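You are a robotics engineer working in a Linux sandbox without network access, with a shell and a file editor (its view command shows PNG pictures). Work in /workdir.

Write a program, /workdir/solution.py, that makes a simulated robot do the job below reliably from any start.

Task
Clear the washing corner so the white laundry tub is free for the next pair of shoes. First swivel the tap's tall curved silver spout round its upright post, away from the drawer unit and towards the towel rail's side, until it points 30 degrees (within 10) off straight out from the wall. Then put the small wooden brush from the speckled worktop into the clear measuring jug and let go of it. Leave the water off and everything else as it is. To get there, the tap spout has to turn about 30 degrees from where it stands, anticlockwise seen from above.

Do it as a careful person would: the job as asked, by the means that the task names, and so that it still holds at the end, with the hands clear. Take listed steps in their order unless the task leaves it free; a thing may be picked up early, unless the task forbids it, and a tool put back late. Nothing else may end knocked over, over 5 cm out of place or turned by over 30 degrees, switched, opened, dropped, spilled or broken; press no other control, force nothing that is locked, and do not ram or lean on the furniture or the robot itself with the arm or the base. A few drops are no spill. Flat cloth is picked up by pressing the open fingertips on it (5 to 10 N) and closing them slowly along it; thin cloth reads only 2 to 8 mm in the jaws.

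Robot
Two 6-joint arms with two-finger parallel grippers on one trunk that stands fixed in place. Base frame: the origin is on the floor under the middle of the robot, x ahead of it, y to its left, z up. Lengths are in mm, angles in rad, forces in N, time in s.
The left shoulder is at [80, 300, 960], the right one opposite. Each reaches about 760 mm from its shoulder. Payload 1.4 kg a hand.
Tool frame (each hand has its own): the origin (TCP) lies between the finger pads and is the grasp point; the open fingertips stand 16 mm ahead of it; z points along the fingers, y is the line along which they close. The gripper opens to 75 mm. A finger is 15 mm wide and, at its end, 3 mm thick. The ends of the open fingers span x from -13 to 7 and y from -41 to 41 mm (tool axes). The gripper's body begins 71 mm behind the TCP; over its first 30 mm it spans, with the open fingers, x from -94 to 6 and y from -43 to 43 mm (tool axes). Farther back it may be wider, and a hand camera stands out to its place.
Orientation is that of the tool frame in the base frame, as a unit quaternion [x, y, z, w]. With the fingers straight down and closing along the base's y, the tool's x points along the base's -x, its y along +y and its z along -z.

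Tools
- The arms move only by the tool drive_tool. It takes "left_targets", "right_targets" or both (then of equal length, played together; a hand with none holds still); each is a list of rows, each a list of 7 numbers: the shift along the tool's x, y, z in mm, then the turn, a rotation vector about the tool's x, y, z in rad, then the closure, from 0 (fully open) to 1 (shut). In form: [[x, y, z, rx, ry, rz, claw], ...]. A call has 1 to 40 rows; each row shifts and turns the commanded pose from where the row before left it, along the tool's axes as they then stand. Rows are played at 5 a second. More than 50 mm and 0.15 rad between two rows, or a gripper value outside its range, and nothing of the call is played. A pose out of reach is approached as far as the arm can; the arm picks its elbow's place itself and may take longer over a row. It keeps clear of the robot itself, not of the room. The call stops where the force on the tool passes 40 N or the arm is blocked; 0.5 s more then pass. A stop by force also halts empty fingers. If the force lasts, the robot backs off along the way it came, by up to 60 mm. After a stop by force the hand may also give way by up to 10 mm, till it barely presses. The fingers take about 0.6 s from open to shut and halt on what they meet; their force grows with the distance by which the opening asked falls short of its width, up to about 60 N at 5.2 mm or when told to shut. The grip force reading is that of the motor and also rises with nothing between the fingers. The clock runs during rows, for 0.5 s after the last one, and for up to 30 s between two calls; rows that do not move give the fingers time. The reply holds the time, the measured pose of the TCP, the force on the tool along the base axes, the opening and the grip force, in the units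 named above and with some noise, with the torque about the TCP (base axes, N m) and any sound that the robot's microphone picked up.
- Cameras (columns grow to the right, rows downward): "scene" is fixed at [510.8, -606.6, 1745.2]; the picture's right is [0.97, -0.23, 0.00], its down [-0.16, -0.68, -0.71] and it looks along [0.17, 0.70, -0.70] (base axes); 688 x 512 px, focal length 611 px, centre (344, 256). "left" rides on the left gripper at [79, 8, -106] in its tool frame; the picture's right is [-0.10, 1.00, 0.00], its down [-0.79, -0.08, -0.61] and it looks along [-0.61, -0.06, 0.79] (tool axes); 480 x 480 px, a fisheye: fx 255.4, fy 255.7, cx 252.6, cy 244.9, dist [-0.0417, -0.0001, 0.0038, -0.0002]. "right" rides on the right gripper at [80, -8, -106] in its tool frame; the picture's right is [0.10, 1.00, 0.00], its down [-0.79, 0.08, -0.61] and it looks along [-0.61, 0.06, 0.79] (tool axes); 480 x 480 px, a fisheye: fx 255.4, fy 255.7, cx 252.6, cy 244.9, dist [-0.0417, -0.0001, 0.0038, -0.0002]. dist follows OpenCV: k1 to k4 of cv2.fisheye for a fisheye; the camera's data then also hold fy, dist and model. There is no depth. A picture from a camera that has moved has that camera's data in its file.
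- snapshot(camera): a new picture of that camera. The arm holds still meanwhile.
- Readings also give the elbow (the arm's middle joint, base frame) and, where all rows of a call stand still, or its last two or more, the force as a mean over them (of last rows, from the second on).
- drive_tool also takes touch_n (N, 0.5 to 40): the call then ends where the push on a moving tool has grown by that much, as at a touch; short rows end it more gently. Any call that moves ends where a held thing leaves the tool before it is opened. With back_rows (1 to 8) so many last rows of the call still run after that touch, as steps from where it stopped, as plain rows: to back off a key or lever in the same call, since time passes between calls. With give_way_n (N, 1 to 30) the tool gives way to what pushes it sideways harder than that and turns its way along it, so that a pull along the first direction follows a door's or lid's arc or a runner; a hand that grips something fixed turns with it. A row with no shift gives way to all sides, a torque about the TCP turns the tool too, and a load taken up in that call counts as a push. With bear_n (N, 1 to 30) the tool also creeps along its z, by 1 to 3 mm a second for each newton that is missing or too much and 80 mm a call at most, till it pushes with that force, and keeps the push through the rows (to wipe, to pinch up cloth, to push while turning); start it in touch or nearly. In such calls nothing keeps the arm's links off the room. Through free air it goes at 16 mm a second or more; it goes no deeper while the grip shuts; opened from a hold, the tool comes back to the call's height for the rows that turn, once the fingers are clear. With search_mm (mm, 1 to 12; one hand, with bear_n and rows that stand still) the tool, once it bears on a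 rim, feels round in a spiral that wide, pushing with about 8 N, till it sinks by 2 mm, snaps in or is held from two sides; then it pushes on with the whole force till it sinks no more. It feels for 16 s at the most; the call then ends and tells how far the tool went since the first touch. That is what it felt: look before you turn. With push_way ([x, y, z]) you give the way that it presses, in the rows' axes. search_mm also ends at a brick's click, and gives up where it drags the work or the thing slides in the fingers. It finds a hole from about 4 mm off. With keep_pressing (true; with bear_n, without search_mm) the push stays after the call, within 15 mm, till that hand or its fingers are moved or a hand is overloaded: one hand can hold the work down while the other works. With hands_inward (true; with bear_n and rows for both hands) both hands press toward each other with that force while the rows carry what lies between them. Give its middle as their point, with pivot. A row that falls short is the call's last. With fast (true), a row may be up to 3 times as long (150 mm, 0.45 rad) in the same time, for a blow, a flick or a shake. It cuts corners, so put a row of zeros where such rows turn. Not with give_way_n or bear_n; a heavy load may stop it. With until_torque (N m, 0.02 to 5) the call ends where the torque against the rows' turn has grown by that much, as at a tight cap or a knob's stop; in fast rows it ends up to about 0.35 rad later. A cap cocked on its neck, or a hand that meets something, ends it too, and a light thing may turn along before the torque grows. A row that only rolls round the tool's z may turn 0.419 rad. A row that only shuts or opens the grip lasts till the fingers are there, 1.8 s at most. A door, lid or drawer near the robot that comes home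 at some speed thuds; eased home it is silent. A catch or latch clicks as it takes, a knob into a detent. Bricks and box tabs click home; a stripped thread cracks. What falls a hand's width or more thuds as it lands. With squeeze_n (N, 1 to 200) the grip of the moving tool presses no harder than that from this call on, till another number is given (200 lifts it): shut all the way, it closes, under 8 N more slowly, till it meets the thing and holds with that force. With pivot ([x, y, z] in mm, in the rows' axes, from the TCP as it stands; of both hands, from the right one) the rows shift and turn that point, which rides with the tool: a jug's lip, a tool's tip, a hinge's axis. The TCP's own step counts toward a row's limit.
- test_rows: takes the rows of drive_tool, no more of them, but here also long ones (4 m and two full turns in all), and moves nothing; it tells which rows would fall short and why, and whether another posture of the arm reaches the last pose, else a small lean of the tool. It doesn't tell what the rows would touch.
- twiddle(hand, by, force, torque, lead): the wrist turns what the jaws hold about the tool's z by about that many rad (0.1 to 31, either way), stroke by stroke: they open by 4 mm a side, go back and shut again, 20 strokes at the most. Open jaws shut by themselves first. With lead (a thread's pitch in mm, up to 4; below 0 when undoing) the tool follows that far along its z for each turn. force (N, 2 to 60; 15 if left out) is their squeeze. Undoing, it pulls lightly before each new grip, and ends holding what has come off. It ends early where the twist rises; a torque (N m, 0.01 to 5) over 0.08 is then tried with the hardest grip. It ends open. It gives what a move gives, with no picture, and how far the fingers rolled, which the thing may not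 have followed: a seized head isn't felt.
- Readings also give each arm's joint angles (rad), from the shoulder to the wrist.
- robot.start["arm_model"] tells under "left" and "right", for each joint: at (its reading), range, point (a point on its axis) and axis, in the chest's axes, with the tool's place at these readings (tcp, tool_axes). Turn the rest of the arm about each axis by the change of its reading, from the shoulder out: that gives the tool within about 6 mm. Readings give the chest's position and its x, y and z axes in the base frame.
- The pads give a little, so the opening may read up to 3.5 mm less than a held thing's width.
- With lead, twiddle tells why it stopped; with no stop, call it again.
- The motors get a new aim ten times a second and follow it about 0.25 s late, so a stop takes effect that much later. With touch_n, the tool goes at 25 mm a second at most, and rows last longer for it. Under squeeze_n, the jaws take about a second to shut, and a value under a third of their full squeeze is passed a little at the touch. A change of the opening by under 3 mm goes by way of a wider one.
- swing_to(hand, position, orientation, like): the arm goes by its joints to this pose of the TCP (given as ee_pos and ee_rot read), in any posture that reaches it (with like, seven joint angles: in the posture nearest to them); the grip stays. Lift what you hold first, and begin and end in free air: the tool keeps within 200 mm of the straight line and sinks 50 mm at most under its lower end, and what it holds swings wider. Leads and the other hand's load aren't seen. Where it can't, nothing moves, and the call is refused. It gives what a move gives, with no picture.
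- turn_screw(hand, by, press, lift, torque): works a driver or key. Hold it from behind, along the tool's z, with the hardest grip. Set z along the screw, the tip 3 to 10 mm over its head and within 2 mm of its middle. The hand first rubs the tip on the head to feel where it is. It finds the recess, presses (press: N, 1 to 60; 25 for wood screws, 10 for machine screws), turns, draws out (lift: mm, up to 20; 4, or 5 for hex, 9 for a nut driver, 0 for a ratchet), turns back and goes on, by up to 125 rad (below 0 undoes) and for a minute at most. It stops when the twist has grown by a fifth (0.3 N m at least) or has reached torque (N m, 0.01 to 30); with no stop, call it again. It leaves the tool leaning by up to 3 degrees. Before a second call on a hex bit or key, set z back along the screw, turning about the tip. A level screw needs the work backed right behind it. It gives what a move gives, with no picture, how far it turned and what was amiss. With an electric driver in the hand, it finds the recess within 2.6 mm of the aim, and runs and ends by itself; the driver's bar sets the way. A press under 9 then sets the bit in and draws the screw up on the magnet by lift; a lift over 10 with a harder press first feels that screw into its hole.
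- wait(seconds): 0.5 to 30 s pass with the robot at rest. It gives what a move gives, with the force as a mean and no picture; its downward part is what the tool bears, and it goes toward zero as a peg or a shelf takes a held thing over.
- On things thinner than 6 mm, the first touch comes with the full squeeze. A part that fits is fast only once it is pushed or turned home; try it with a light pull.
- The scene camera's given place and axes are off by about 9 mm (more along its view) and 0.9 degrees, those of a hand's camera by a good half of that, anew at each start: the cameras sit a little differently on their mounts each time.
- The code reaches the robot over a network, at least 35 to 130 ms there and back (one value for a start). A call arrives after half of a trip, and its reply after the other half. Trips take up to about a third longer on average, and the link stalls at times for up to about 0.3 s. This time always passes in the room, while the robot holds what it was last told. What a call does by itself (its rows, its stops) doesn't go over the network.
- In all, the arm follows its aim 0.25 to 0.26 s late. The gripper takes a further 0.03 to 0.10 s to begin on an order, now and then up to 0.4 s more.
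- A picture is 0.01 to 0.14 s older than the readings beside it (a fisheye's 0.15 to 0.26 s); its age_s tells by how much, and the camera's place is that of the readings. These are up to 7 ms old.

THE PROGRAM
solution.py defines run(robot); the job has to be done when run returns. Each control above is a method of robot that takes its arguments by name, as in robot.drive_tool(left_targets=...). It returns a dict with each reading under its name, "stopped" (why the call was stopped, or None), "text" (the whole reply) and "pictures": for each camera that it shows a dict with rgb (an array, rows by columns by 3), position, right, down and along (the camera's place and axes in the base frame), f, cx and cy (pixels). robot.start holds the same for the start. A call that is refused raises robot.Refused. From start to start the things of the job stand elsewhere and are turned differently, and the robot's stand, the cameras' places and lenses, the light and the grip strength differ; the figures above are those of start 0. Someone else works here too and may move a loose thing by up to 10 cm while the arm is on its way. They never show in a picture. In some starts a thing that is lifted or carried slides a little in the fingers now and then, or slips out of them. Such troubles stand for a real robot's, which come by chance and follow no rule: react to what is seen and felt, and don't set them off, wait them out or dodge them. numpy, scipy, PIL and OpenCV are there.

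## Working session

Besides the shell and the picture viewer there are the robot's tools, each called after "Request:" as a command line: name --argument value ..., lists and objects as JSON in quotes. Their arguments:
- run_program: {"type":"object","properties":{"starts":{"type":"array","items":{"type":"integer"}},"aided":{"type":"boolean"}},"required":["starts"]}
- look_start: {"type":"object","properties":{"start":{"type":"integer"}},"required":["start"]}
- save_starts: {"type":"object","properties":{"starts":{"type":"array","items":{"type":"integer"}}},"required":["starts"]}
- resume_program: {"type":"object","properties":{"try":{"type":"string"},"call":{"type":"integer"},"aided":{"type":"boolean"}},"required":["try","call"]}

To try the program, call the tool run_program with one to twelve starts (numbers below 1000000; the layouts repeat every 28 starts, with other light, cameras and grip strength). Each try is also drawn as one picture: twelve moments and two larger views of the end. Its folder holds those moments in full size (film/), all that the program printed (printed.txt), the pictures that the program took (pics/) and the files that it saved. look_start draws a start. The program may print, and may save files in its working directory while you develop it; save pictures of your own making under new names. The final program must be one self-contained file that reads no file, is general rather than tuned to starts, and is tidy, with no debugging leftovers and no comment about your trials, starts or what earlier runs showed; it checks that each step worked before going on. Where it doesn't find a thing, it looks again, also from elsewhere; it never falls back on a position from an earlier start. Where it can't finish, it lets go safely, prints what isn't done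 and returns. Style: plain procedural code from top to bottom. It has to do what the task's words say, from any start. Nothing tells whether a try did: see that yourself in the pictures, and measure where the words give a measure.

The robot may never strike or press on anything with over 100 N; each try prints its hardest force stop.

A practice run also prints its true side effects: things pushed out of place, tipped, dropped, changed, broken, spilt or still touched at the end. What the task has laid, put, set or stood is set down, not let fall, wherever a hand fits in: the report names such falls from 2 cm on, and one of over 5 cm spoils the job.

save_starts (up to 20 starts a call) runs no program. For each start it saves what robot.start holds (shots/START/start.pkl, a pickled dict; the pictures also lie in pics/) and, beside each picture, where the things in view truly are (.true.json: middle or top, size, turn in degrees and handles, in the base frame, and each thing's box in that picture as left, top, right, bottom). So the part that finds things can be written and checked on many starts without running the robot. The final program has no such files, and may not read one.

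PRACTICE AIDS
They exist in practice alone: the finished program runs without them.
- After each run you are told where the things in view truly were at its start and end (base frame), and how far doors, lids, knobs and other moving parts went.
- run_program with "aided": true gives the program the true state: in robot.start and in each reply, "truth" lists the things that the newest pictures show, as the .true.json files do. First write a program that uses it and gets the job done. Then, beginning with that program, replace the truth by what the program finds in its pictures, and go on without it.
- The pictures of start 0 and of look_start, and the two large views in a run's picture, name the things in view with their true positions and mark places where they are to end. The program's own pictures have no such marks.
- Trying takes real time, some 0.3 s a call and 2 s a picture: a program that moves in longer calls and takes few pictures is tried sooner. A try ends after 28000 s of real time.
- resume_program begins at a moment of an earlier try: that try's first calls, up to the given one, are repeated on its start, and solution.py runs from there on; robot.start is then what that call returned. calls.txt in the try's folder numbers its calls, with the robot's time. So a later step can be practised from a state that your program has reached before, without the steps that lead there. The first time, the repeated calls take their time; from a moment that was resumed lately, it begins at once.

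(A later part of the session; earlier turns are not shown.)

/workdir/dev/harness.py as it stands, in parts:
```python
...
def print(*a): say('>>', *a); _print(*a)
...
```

View /tmp/a.png

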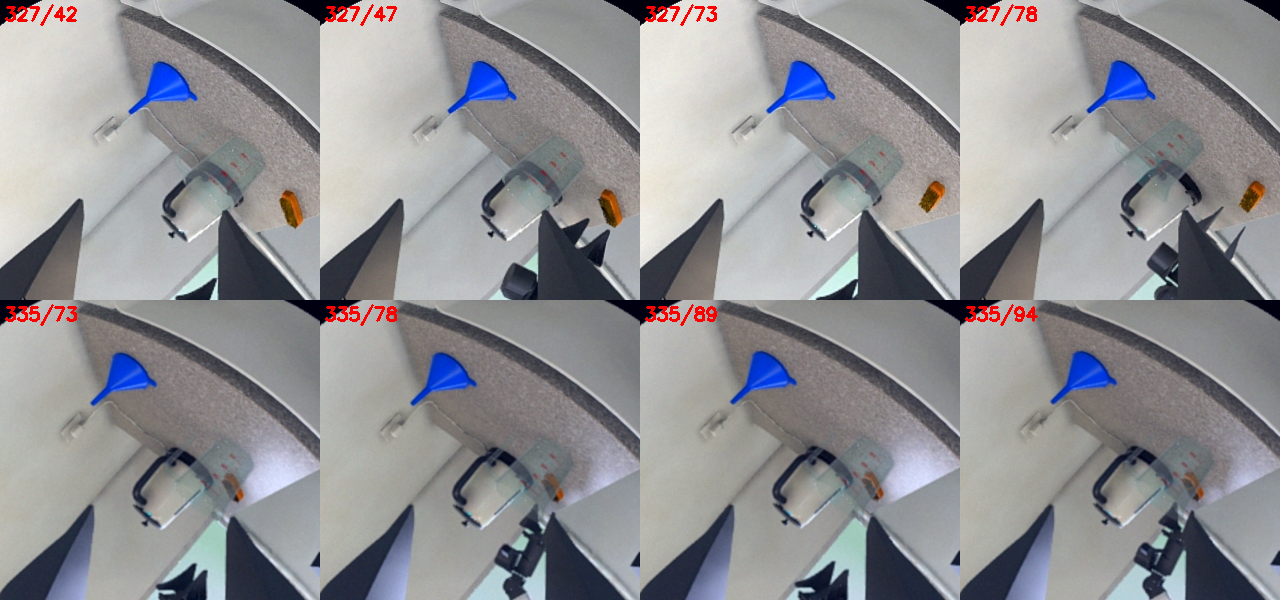

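Request:
run_program --starts '[336,337,338,339,4001,52017,77777,123456,500003,999983]' --aided false

```text
start 336: the program ran to its end; ended at 170 s after 94 calls; force stops 0; side effects: none; picture: runs/029_start336/film.png
truly, at the start (base frame, mm): tap spout middle [917.0, -300.0, 1130.0], turned to 0.0 degrees (shut 0.0, open 60.0); suede brush middle [520.0, 70.0, 885.0], turned -180.0 degrees; measuring jug middle [677.0, 159.0, 942.0], turned -77.0 degrees; kettle switch middle [623.0, 369.0, 908.0], turned to 0.0 degrees (shut 0.0, open 14.0); top drawer middle [692.0, 310.0, 744.0], slid to 0.0 (shut 0.0, open 445.0); kettle base middle [679.0, 466.0, 881.0], turned -60.0 degrees; kettle middle [695.0, 438.0, 984.0], turned -60.0 degrees; kettle lid middle [681.0, 463.0, 1085.0], turned to -0.0 degrees (shut 0.0, open 82.0); second drawer middle [692.0, 310.0, 609.0], slid to 0.0 (shut 0.0, open 445.0)
truly, at the end (base frame, mm): tap spout middle [928.0, -340.0, 1130.0], turned to 30.9 degrees (shut 0.0, open 60.0); suede brush middle [654.0, 171.0, 922.0], turned 163.0 degrees; measuring jug middle [676.0, 159.0, 942.0], turned -77.0 degrees; kettle switch middle [623.0, 369.0, 908.0], turned to 0.0 degrees (shut 0.0, open 14.0); kettle lid middle [681.0, 463.0, 1085.0], turned to -0.0 degrees (shut 0.0, open 82.0); kettle middle [695.0, 438.0, 984.0], turned -60.0 degrees; kettle base middle [679.0, 466.0, 881.0], turned -60.0 degrees; top drawer middle [692.0, 310.0, 744.0], slid to 0.0 (shut 0.0, open 445.0)
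truly, parts that move: tap spout turns from 0 (shut) to 60 (open) degrees: 0 at the start, 0 to 30.9 on the way, 30.9 at the end; kettle switch turns from 0 (shut) to 14 (open) degrees: 0 at the start, 0 to 0 on the way, 0 at the end; top drawer slides from 0 (shut) to 445 (open) mm: 0 at the start, 0 to 0 on the way, 0 at the end; kettle lid turns from 0 (shut) to 82 (open) degrees: -0 at the start, -0 to -0 on the way, -0 at the end; second drawer slides from 0 (shut) to 445 (open) mm: 0 at the start, 0 to 0 on the way, 0 at the end; hot tap turns from 0 (shut) to 85 (open) degrees: 0 at the start, 0 to 0 on the way, 0 at the end; cold tap turns from 0 (shut) to 85 (open) degrees: -0 at the start, -0 to -0 on the way, -0 at the end
The spout stands at 0 degrees.
The spout stands at 31 degrees.
Done: the spout is turned and the brush is in the jug.

start 337: the program ran to its end; ended at 119 s after 67 calls; force stops 0; side effects: none; picture: runs/029_start337/film.png
truly, at the start (base frame, mm): tap spout middle [917.0, -300.0, 1130.0], turned to 0.0 degrees (shut 0.0, open 60.0); suede brush middle [506.0, 140.0, 885.0], turned 90.0 degrees; measuring jug middle [705.0, 151.0, 942.0], turned -132.0 degrees; kettle switch middle [623.0, 369.0, 908.0], turned to 0.0 degrees (shut 0.0, open 14.0); kettle base middle [679.0, 466.0, 881.0], turned -60.0 degrees; top drawer middle [692.0, 310.0, 744.0], slid to 0.0 (shut 0.0, open 445.0); kettle middle [695.0, 438.0, 984.0], turned -60.0 degrees; kettle lid middle [681.0, 463.0, 1085.0], turned to -0.0 degrees (shut 0.0, open 82.0); second drawer middle [692.0, 310.0, 609.0], slid to 0.0 (shut 0.0, open 445.0)
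truly, at the end (base frame, mm): tap spout middle [926.0, -337.0, 1130.0], turned to 28.3 degrees (shut 0.0, open 60.0); suede brush middle [693.0, 152.0, 924.0], turned -135.0 degrees; measuring jug middle [705.0, 151.0, 942.0], turned -132.0 degrees; kettle switch middle [623.0, 369.0, 908.0], turned to 0.0 degrees (shut 0.0, open 14.0); kettle lid middle [681.0, 463.0, 1085.0], turned to -0.0 degrees (shut 0.0, open 82.0); kettle middle [695.0, 438.0, 984.0], turned -60.0 degrees; kettle base middle [679.0, 466.0, 881.0], turned -60.0 degrees; top drawer middle [692.0, 310.0, 744.0], slid to 0.0 (shut 0.0, open 445.0)
truly, parts that move: tap spout turns from 0 (shut) to 60 (open) degrees: 0 at the start, 0 to 28.3 on the way, 28.3 at the end; kettle switch turns from 0 (shut) to 14 (open) degrees: 0 at the start, 0 to 0 on the way, 0 at the end; top drawer slides from 0 (shut) to 445 (open) mm: 0 at the start, 0 to 0 on the way, 0 at the end; kettle lid turns from 0 (shut) to 82 (open) degrees: -0 at the start, -0 to -0 on the way, -0 at the end; second drawer slides from 0 (shut) to 445 (open) mm: 0 at the start, 0 to 0 on the way, 0 at the end; hot tap turns from 0 (shut) to 85 (open) degrees: 0 at the start, 0 to 0 on the way, 0 at the end; cold tap turns from 0 (shut) to 85 (open) degrees: -0 at the start, -0 to -0 on the way, -0 at the end
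The spout stands at 0 degrees.
The spout stands at 28 degrees.
Done: the spout is turned and the brush is in the jug.

start 338: the program ran to its end; ended at 172 s after 93 calls; force stops 0; side effects: none; picture: runs/029_start338/film.png
truly, at the start (base frame, mm): tap spout middle [917.0, -300.0, 1130.0], turned to 0.0 degrees (shut 0.0, open 60.0); suede brush middle [520.0, 70.0, 885.0], turned -180.0 degrees; measuring jug middle [602.0, 188.0, 942.0], turned 22.0 degrees; kettle switch middle [623.0, 369.0, 908.0], turned to 0.0 degrees (shut 0.0, open 14.0); top drawer middle [692.0, 310.0, 744.0], slid to 0.0 (shut 0.0, open 445.0); kettle base middle [679.0, 466.0, 881.0], turned -60.0 degrees; kettle middle [695.0, 438.0, 984.0], turned -60.0 degrees; kettle lid middle [681.0, 463.0, 1085.0], turned to -0.0 degrees (shut 0.0, open 82.0); second drawer middle [692.0, 310.0, 609.0], slid to 0.0 (shut 0.0, open 445.0)
truly, at the end (base frame, mm): tap spout middle [927.0, -339.0, 1130.0], turned to 29.7 degrees (shut 0.0, open 60.0); suede brush middle [601.0, 177.0, 925.0], turned -10.0 degrees; measuring jug middle [601.0, 187.0, 942.0], turned 22.0 degrees; kettle switch middle [623.0, 369.0, 908.0], turned to 0.0 degrees (shut 0.0, open 14.0); kettle lid middle [681.0, 463.0, 1085.0], turned to -0.0 degrees (shut 0.0, open 82.0); kettle middle [695.0, 438.0, 984.0], turned -60.0 degrees; kettle base middle [679.0, 466.0, 881.0], turned -60.0 degrees; top drawer middle [692.0, 310.0, 744.0], slid to 0.0 (shut 0.0, open 445.0)
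truly, parts that move: tap spout turns from 0 (shut) to 60 (open) degrees: 0 at the start, 0 to 29.7 on the way, 29.7 at the end; kettle switch turns from 0 (shut) to 14 (open) degrees: 0 at the start, 0 to 0 on the way, 0 at the end; top drawer slides from 0 (shut) to 445 (open) mm: 0 at the start, 0 to 0 on the way, 0 at the end; kettle lid turns from 0 (shut) to 82 (open) degrees: -0 at the start, -0 to -0 on the way, -0 at the end; second drawer slides from 0 (shut) to 445 (open) mm: 0 at the start, 0 to 0 on the way, 0 at the end; hot tap turns from 0 (shut) to 85 (open) degrees: 0 at the start, 0 to 0 on the way, 0 at the end; cold tap turns from 0 (shut) to 85 (open) degrees: -0 at the start, -0 to -0 on the way, -0 at the end
The spout stands at 0 degrees.
The spout stands at 30 degrees.
Done: the spout is turned and the brush is in the jug.

start 339: the program ran to its end; ended at 159 s after 92 calls; force stops 0; side effects: none; picture: runs/029_start339/film.png
truly, at the start (base frame, mm): tap spout middle [917.0, -350.0, 1130.0], turned to 0.0 degrees (shut 0.0, open 60.0); suede brush middle [520.0, 20.0, 885.0], turned -180.0 degrees; measuring jug middle [627.0, 151.0, 942.0], turned 161.0 degrees; kettle switch middle [623.0, 319.0, 908.0], turned to 0.0 degrees (shut 0.0, open 14.0); kettle base middle [679.0, 416.0, 881.0], turned -60.0 degrees; kettle middle [695.0, 388.0, 984.0], turned -60.0 degrees; top drawer middle [692.0, 260.0, 744.0], slid to 0.0 (shut 0.0, open 445.0); kettle lid middle [681.0, 413.0, 1085.0], turned to -0.0 degrees (shut 0.0, open 82.0); second drawer middle [692.0, 260.0, 609.0], slid to 0.0 (shut 0.0, open 445.0)
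truly, at the end (base frame, mm): tap spout middle [927.0, -387.0, 1130.0], turned to 28.5 degrees (shut 0.0, open 60.0); suede brush middle [656.0, 146.0, 925.0], turned -12.0 degrees; measuring jug middle [628.0, 151.0, 942.0], turned 161.0 degrees; kettle switch middle [623.0, 319.0, 908.0], turned to 0.0 degrees (shut 0.0, open 14.0); kettle lid middle [681.0, 413.0, 1085.0], turned to -0.0 degrees (shut 0.0, open 82.0); kettle middle [695.0, 388.0, 984.0], turned -60.0 degrees; kettle base middle [679.0, 416.0, 881.0], turned -60.0 degrees; top drawer middle [692.0, 260.0, 744.0], slid to 0.0 (shut 0.0, open 445.0)
truly, parts that move: tap spout turns from 0 (shut) to 60 (open) degrees: 0 at the start, 0 to 28.5 on the way, 28.5 at the end; kettle switch turns from 0 (shut) to 14 (open) degrees: 0 at the start, 0 to 0 on the way, 0 at the end; top drawer slides from 0 (shut) to 445 (open) mm: 0 at the start, 0 to 0 on the way, 0 at the end; kettle lid turns from 0 (shut) to 82 (open) degrees: -0 at the start, -0 to -0 on the way, -0 at the end; second drawer slides from 0 (shut) to 445 (open) mm: 0 at the start, 0 to 0 on the way, 0 at the end; hot tap turns from 0 (shut) to 85 (open) degrees: 0 at the start, 0 to 0 on the way, 0 at the end; cold tap turns from 0 (shut) to 85 (open) degrees: -0 at the start, -0 to -0 on the way, -0 at the end
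The spout stands at 0 degrees.
The spout stands at 29 degrees.
Done: the spout is turned and the brush is in the jug.

start 4001: the program ran to its end; ended at 171 s after 94 calls; force stops 0; side effects: none; picture: runs/029_start4001/film.png
truly, at the start (base frame, mm): tap spout middle [917.0, -300.0, 1130.0], turned to 0.0 degrees (shut 0.0, open 60.0); suede brush middle [536.0, 111.0, 885.0], turned -70.0 degrees; measuring jug middle [675.0, 92.0, 942.0], turned 92.0 degrees; kettle switch middle [623.0, 369.0, 908.0], turned to 0.0 degrees (shut 0.0, open 14.0); kettle base middle [679.0, 466.0, 881.0], turned -60.0 degrees; top drawer middle [692.0, 310.0, 744.0], slid to 0.0 (shut 0.0, open 445.0); kettle middle [695.0, 438.0, 984.0], turned -60.0 degrees; kettle lid middle [681.0, 463.0, 1085.0], turned to -0.0 degrees (shut 0.0, open 82.0); second drawer middle [692.0, 310.0, 609.0], slid to 0.0 (shut 0.0, open 445.0)
truly, at the end (base frame, mm): tap spout middle [927.0, -338.0, 1130.0], turned to 29.4 degrees (shut 0.0, open 60.0); suede brush middle [661.0, 82.0, 918.0], turned -17.0 degrees; measuring jug middle [675.0, 92.0, 942.0], turned 92.0 degrees; kettle switch middle [623.0, 369.0, 908.0], turned to 0.0 degrees (shut 0.0, open 14.0); kettle lid middle [681.0, 463.0, 1085.0], turned to -0.0 degrees (shut 0.0, open 82.0); kettle middle [695.0, 438.0, 984.0], turned -60.0 degrees; kettle base middle [679.0, 466.0, 881.0], turned -60.0 degrees; top drawer middle [692.0, 310.0, 744.0], slid to 0.0 (shut 0.0, open 445.0)
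truly, parts that move: tap spout turns from 0 (shut) to 60 (open) degrees: 0 at the start, 0 to 29.4 on the way, 29.4 at the end; kettle switch turns from 0 (shut) to 14 (open) degrees: 0 at the start, 0 to 0 on the way, 0 at the end; top drawer slides from 0 (shut) to 445 (open) mm: 0 at the start, 0 to 0 on the way, 0 at the end; kettle lid turns from 0 (shut) to 82 (open) degrees: -0 at the start, -0 to -0 on the way, -0 at the end; second drawer slides from 0 (shut) to 445 (open) mm: 0 at the start, 0 to 0 on the way, 0 at the end; hot tap turns from 0 (shut) to 85 (open) degrees: 0 at the start, 0 to 0 on the way, 0 at the end; cold tap turns from 0 (shut) to 85 (open) degrees: -0 at the start, -0 to -0 on the way, -0 at the end
The spout stands at 0 degrees.
The spout stands at 29 degrees.
Done: the spout is turned and the brush is in the jug.

start 52017: the program ran to its end; ended at 150 s after 82 calls; force stops 0; side effects: none; picture: runs/029_start52017/film.png
truly, at the start (base frame, mm): tap spout middle [917.0, -250.0, 1130.0], turned to 0.0 degrees (shut 0.0, open 60.0); suede brush middle [503.0, 182.0, 885.0], turned -90.0 degrees; measuring jug middle [680.0, 238.0, 942.0], turned -178.0 degrees; kettle switch middle [623.0, 419.0, 908.0], turned to 0.0 degrees (shut 0.0, open 14.0); top drawer middle [692.0, 360.0, 744.0], slid to 0.0 (shut 0.0, open 445.0); kettle base middle [679.0, 516.0, 881.0], turned -60.0 degrees; kettle middle [695.0, 488.0, 984.0], turned -60.0 degrees; kettle lid middle [681.0, 513.0, 1085.0], turned to -0.0 degrees (shut 0.0, open 82.0); second drawer middle [692.0, 360.0, 609.0], slid to 0.0 (shut 0.0, open 445.0)
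truly, at the end (base frame, mm): tap spout middle [923.0, -280.0, 1130.0], turned to 22.8 degrees (shut 0.0, open 60.0); suede brush middle [673.0, 245.0, 922.0], turned -18.0 degrees; measuring jug middle [679.0, 239.0, 942.0], turned -178.0 degrees; kettle switch middle [623.0, 419.0, 908.0], turned to 0.0 degrees (shut 0.0, open 14.0); kettle lid middle [681.0, 513.0, 1085.0], turned to -0.0 degrees (shut 0.0, open 82.0); kettle middle [695.0, 488.0, 984.0], turned -60.0 degrees; kettle base middle [679.0, 516.0, 881.0], turned -60.0 degrees; top drawer middle [692.0, 360.0, 744.0], slid to 0.0 (shut 0.0, open 445.0)
truly, parts that move: tap spout turns from 0 (shut) to 60 (open) degrees: 0 at the start, 0 to 22.8 on the way, 22.8 at the end; kettle switch turns from 0 (shut) to 14 (open) degrees: 0 at the start, 0 to 0 on the way, 0 at the end; top drawer slides from 0 (shut) to 445 (open) mm: 0 at the start, 0 to 0 on the way, 0 at the end; kettle lid turns from 0 (shut) to 82 (open) degrees: -0 at the start, -0 to -0 on the way, -0 at the end; second drawer slides from 0 (shut) to 445 (open) mm: 0 at the start, 0 to 0 on the way, 0 at the end; hot tap turns from 0 (shut) to 85 (open) degrees: 0 at the start, 0 to 0 on the way, 0 at the end; cold tap turns from 0 (shut) to 85 (open) degrees: -0 at the start, -0 to -0 on the way, -0 at the end
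The spout stands at 1 degrees.
The spout stands at 22 degrees.
The spout stands at 23 degrees.
Done: the spout is turned and the brush is in the jug.

start 77777: the program ran to its end; ended at 182 s after 101 calls; force stops 0; side effects: none; picture: runs/029_start77777/film.png
truly, at the start (base frame, mm): tap spout middle [917.0, -250.0, 1130.0], turned to 0.0 degrees (shut 0.0, open 60.0); suede brush middle [503.0, 182.0, 885.0], turned -90.0 degrees; measuring jug middle [680.0, 238.0, 942.0], turned -178.0 degrees; kettle switch middle [623.0, 419.0, 908.0], turned to 0.0 degrees (shut 0.0, open 14.0); top drawer middle [692.0, 360.0, 744.0], slid to 0.0 (shut 0.0, open 445.0); kettle base middle [679.0, 516.0, 881.0], turned -60.0 degrees; kettle middle [695.0, 488.0, 984.0], turned -60.0 degrees; kettle lid middle [681.0, 513.0, 1085.0], turned to -0.0 degrees (shut 0.0, open 82.0); second drawer middle [692.0, 360.0, 609.0], slid to 0.0 (shut 0.0, open 445.0)
truly, at the end (base frame, mm): tap spout middle [924.0, -281.0, 1130.0], turned to 23.8 degrees (shut 0.0, open 60.0); suede brush middle [669.0, 237.0, 924.0], turned -37.0 degrees; measuring jug middle [680.0, 238.0, 942.0], turned -178.0 degrees; kettle switch middle [623.0, 419.0, 908.0], turned to 0.0 degrees (shut 0.0, open 14.0); kettle lid middle [681.0, 513.0, 1085.0], turned to -0.0 degrees (shut 0.0, open 82.0); kettle middle [695.0, 488.0, 984.0], turned -60.0 degrees; kettle base middle [679.0, 516.0, 881.0], turned -60.0 degrees; top drawer middle [692.0, 360.0, 744.0], slid to 0.0 (shut 0.0, open 445.0)
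truly, parts that move: tap spout turns from 0 (shut) to 60 (open) degrees: 0 at the start, 0 to 23.8 on the way, 23.8 at the end; kettle switch turns from 0 (shut) to 14 (open) degrees: 0 at the start, 0 to 0 on the way, 0 at the end; top drawer slides from 0 (shut) to 445 (open) mm: 0 at the start, 0 to 0 on the way, 0 at the end; kettle lid turns from 0 (shut) to 82 (open) degrees: -0 at the start, -0 to -0 on the way, -0 at the end; second drawer slides from 0 (shut) to 445 (open) mm: 0 at the start, 0 to 0 on the way, 0 at the end; hot tap turns from 0 (shut) to 85 (open) degrees: 0 at the start, 0 to 0 on the way, 0 at the end; cold tap turns from 0 (shut) to 85 (open) degrees: -0 at the start, -0 to -0 on the way, -0 at the end
The spout stands at 1 degrees.
The spout stands at 22 degrees.
The spout stands at 24 degrees.
The jug may have been moved.
Done: the spout is turned and the brush is in the jug.

start 123456: the program ran to its end; ended at 172 s after 91 calls; force stops 0; side effects: none; picture: runs/029_start123456/film.png
truly, at the start (base frame, mm): tap spout middle [917.0, -250.0, 1130.0], turned to 0.0 degrees (shut 0.0, open 60.0); suede brush middle [520.0, 120.0, 885.0], turned -180.0 degrees; measuring jug middle [654.0, 227.0, 942.0], turned 97.0 degrees; top drawer middle [692.0, 360.0, 744.0], slid to 0.0 (shut 0.0, open 445.0); kettle base middle [679.0, 516.0, 881.0], turned -60.0 degrees; kettle middle [695.0, 488.0, 984.0], turned -60.0 degrees; second drawer middle [692.0, 360.0, 609.0], slid to 0.0 (shut 0.0, open 445.0)
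truly, at the end (base frame, mm): tap spout middle [927.0, -287.0, 1130.0], turned to 28.5 degrees (shut 0.0, open 60.0); suede brush middle [674.0, 215.0, 926.0], turned -10.0 degrees; measuring jug middle [654.0, 226.0, 942.0], turned 96.0 degrees; kettle switch middle [623.0, 419.0, 908.0], turned to 0.0 degrees (shut 0.0, open 14.0); kettle lid middle [681.0, 513.0, 1085.0], turned to -0.0 degrees (shut 0.0, open 82.0); kettle middle [695.0, 488.0, 984.0], turned -60.0 degrees; kettle base middle [679.0, 516.0, 881.0], turned -60.0 degrees; top drawer middle [692.0, 360.0, 744.0], slid to 0.0 (shut 0.0, open 445.0)
truly, parts that move: tap spout turns from 0 (shut) to 60 (open) degrees: 0 at the start, 0 to 28.5 on the way, 28.5 at the end; top drawer slides from 0 (shut) to 445 (open) mm: 0 at the start, 0 to 0 on the way, 0 at the end; second drawer slides from 0 (shut) to 445 (open) mm: 0 at the start, 0 to 0 on the way, 0 at the end; kettle lid turns from 0 (shut) to 82 (open) degrees: -0 at the start, -0 to -0 on the way, -0 at the end; kettle switch turns from 0 (shut) to 14 (open) degrees: 0 at the start, 0 to 0 on the way, 0 at the end; hot tap turns from 0 (shut) to 85 (open) degrees: 0 at the start, 0 to 0 on the way, 0 at the end; cold tap turns from 0 (shut) to 85 (open) degrees: -0 at the start, -0 to -0 on the way, -0 at the end
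The spout stands at 0 degrees.
The spout stands at 26 degrees.
Done: the spout is turned and the brush is in the jug.

start 500003: the program ran to its end; ended at 121 s after 68 calls; force stops 0; side effects: none; picture: runs/029_start500003/film.png
truly, at the start (base frame, mm): tap spout middle [917.0, -350.0, 1130.0], turned to 0.0 degrees (shut 0.0, open 60.0); suede brush middle [503.0, 87.0, 885.0], turned -89.0 degrees; measuring jug middle [696.0, 39.0, 942.0], turned 54.0 degrees; kettle switch middle [623.0, 319.0, 908.0], turned to 0.0 degrees (shut 0.0, open 14.0); kettle base middle [679.0, 416.0, 881.0], turned -60.0 degrees; kettle middle [695.0, 388.0, 984.0], turned -60.0 degrees; top drawer middle [692.0, 260.0, 744.0], slid to 0.0 (shut 0.0, open 445.0); kettle lid middle [681.0, 413.0, 1085.0], turned to -0.0 degrees (shut 0.0, open 82.0); second drawer middle [692.0, 260.0, 609.0], slid to 0.0 (shut 0.0, open 445.0)
truly, at the end (base frame, mm): tap spout middle [930.0, -393.0, 1130.0], turned to 33.3 degrees (shut 0.0, open 60.0); suede brush middle [668.0, 26.0, 920.0], turned 0.0 degrees; measuring jug middle [694.0, 39.0, 942.0], turned 54.0 degrees; kettle switch middle [623.0, 319.0, 908.0], turned to 0.0 degrees (shut 0.0, open 14.0); kettle lid middle [681.0, 413.0, 1085.0], turned to -0.0 degrees (shut 0.0, open 82.0); kettle middle [695.0, 388.0, 984.0], turned -60.0 degrees; kettle base middle [679.0, 416.0, 881.0], turned -60.0 degrees; top drawer middle [692.0, 260.0, 744.0], slid to 0.0 (shut 0.0, open 445.0)
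truly, parts that move: tap spout turns from 0 (shut) to 60 (open) degrees: 0 at the start, 0 to 33.3 on the way, 33.3 at the end; kettle switch turns from 0 (shut) to 14 (open) degrees: 0 at the start, 0 to 0 on the way, 0 at the end; top drawer slides from 0 (shut) to 445 (open) mm: 0 at the start, 0 to 0 on the way, 0 at the end; kettle lid turns from 0 (shut) to 82 (open) degrees: -0 at the start, -0 to -0 on the way, -0 at the end; second drawer slides from 0 (shut) to 445 (open) mm: 0 at the start, 0 to 0 on the way, 0 at the end; hot tap turns from 0 (shut) to 85 (open) degrees: 0 at the start, 0 to 0 on the way, 0 at the end; cold tap turns from 0 (shut) to 85 (open) degrees: -0 at the start, -0 to -0 on the way, -0 at the end
The spout stands at 0 degrees.
The spout stands at 33 degrees.
Done: the spout is turned and the brush is in the jug.

start 999983: the program ran to its end; ended at 164 s after 91 calls; force stops 0; side effects: none; picture: runs/029_start999983/film.png
truly, at the start (base frame, mm): tap spout middle [917.0, -300.0, 1130.0], turned to 0.0 degrees (shut 0.0, open 60.0); suede brush middle [508.0, 203.0, 885.0], turned -40.0 degrees; measuring jug middle [679.0, 190.0, 942.0], turned -7.0 degrees; kettle switch middle [623.0, 369.0, 908.0], turned to 0.0 degrees (shut 0.0, open 14.0); kettle base middle [679.0, 466.0, 881.0], turned -60.0 degrees; top drawer middle [692.0, 310.0, 744.0], slid to 0.0 (shut 0.0, open 445.0); kettle middle [695.0, 438.0, 984.0], turned -60.0 degrees; kettle lid middle [681.0, 463.0, 1085.0], turned to -0.0 degrees (shut 0.0, open 82.0); second drawer middle [692.0, 310.0, 609.0], slid to 0.0 (shut 0.0, open 445.0)
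truly, at the end (base frame, mm): tap spout middle [928.0, -339.0, 1130.0], turned to 30.4 degrees (shut 0.0, open 60.0); suede brush middle [684.0, 188.0, 926.0], turned 170.0 degrees; measuring jug middle [677.0, 190.0, 942.0], turned -6.0 degrees; kettle switch middle [623.0, 369.0, 908.0], turned to 0.0 degrees (shut 0.0, open 14.0); kettle lid middle [681.0, 463.0, 1085.0], turned to -0.0 degrees (shut 0.0, open 82.0); kettle middle [695.0, 438.0, 984.0], turned -60.0 degrees; kettle base middle [679.0, 466.0, 881.0], turned -60.0 degrees; top drawer middle [692.0, 310.0, 744.0], slid to 0.0 (shut 0.0, open 445.0)
truly, parts that move: tap spout turns from 0 (shut) to 60 (open) degrees: 0 at the start, 0 to 30.4 on the way, 30.4 at the end; kettle switch turns from 0 (shut) to 14 (open) degrees: 0 at the start, 0 to 0 on the way, 0 at the end; top drawer slides from 0 (shut) to 445 (open) mm: 0 at the start, 0 to 0 on the way, 0 at the end; kettle lid turns from 0 (shut) to 82 (open) degrees: -0 at the start, -0 to -0 on the way, -0 at the end; second drawer slides from 0 (shut) to 445 (open) mm: 0 at the start, 0 to 0 on the way, 0 at the end; hot tap turns from 0 (shut) to 85 (open) degrees: 0 at the start, 0 to 0 on the way, 0 at the end; cold tap turns from 0 (shut) to 85 (open) degrees: -0 at the start, -0 to -0 on the way, -0 at the end; third drawer slides from 0 (shut) to 445 (open) mm: 0 at the start, 0 to 0 on the way, 0 at the end
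The spout stands at 0 degrees.
The spout stands at 29 degrees.
Done: the spout is turned and the brush is in the jug.
```

```bash
cd /workdir
python - <<'EOF'
import glob,cv2,numpy as np
tiles=[]
for d in sorted(glob.glob('/workdir/runs/029*')):
    im=cv2.resize(cv2.imread(sorted(glob.glob(d+'/film/*.png'))[-1]),(400,298),interpolation=cv2.INTER_AREA)
    cv2.putText(im,d.split('start')[1],(4,20),0,0.7,(0,0,255),2); tiles.append(im)
while len(tiles)%4: tiles.append(0*tiles[0])
cv2.imwrite('/tmp/ends.png',np.vstack([np.hstack(tiles[i:i+4]) for i in range(0,len(tiles),4)]))
EOF
cmp solution.py dev/main.py && cmp solution.py runs/029_start336/solution.py && echo same; grep -n -i "truth\|pickle\|open(\|imwrite\|trial\|debug\|layout" solution.py; grep -n "^import\|^from" solution.py; python - <<'EOF'
import ast,re
s=open('/workdir/solution.py').read()
print('unused:',[n.name for n in ast.parse(s).body if isinstance(n,ast.FunctionDef) and len(re.findall(r'\b'+n.name+r'\b',s))<2 and n.name!='run'])
EOF
```

```text
same
7:import cv2
8:import numpy as np
9:from scipy.ndimage import distance_transform_edt, map_coordinates
10:from scipy.optimize import least_squares
11:from scipy.spatial.transform import Rotation
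unused: []
```

View /tmp/ends.png

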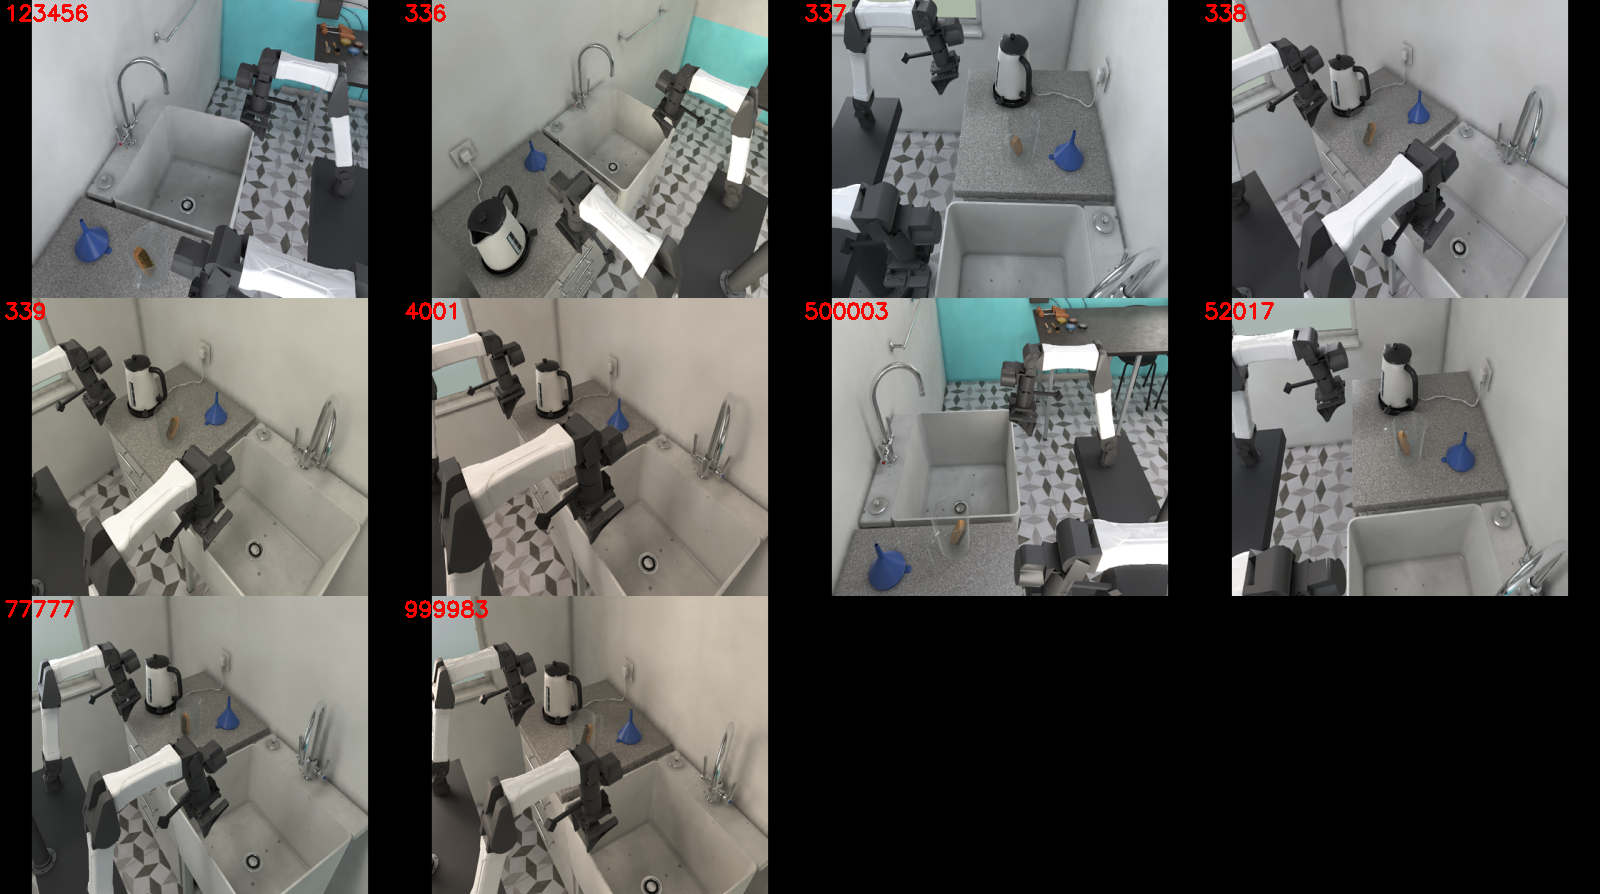

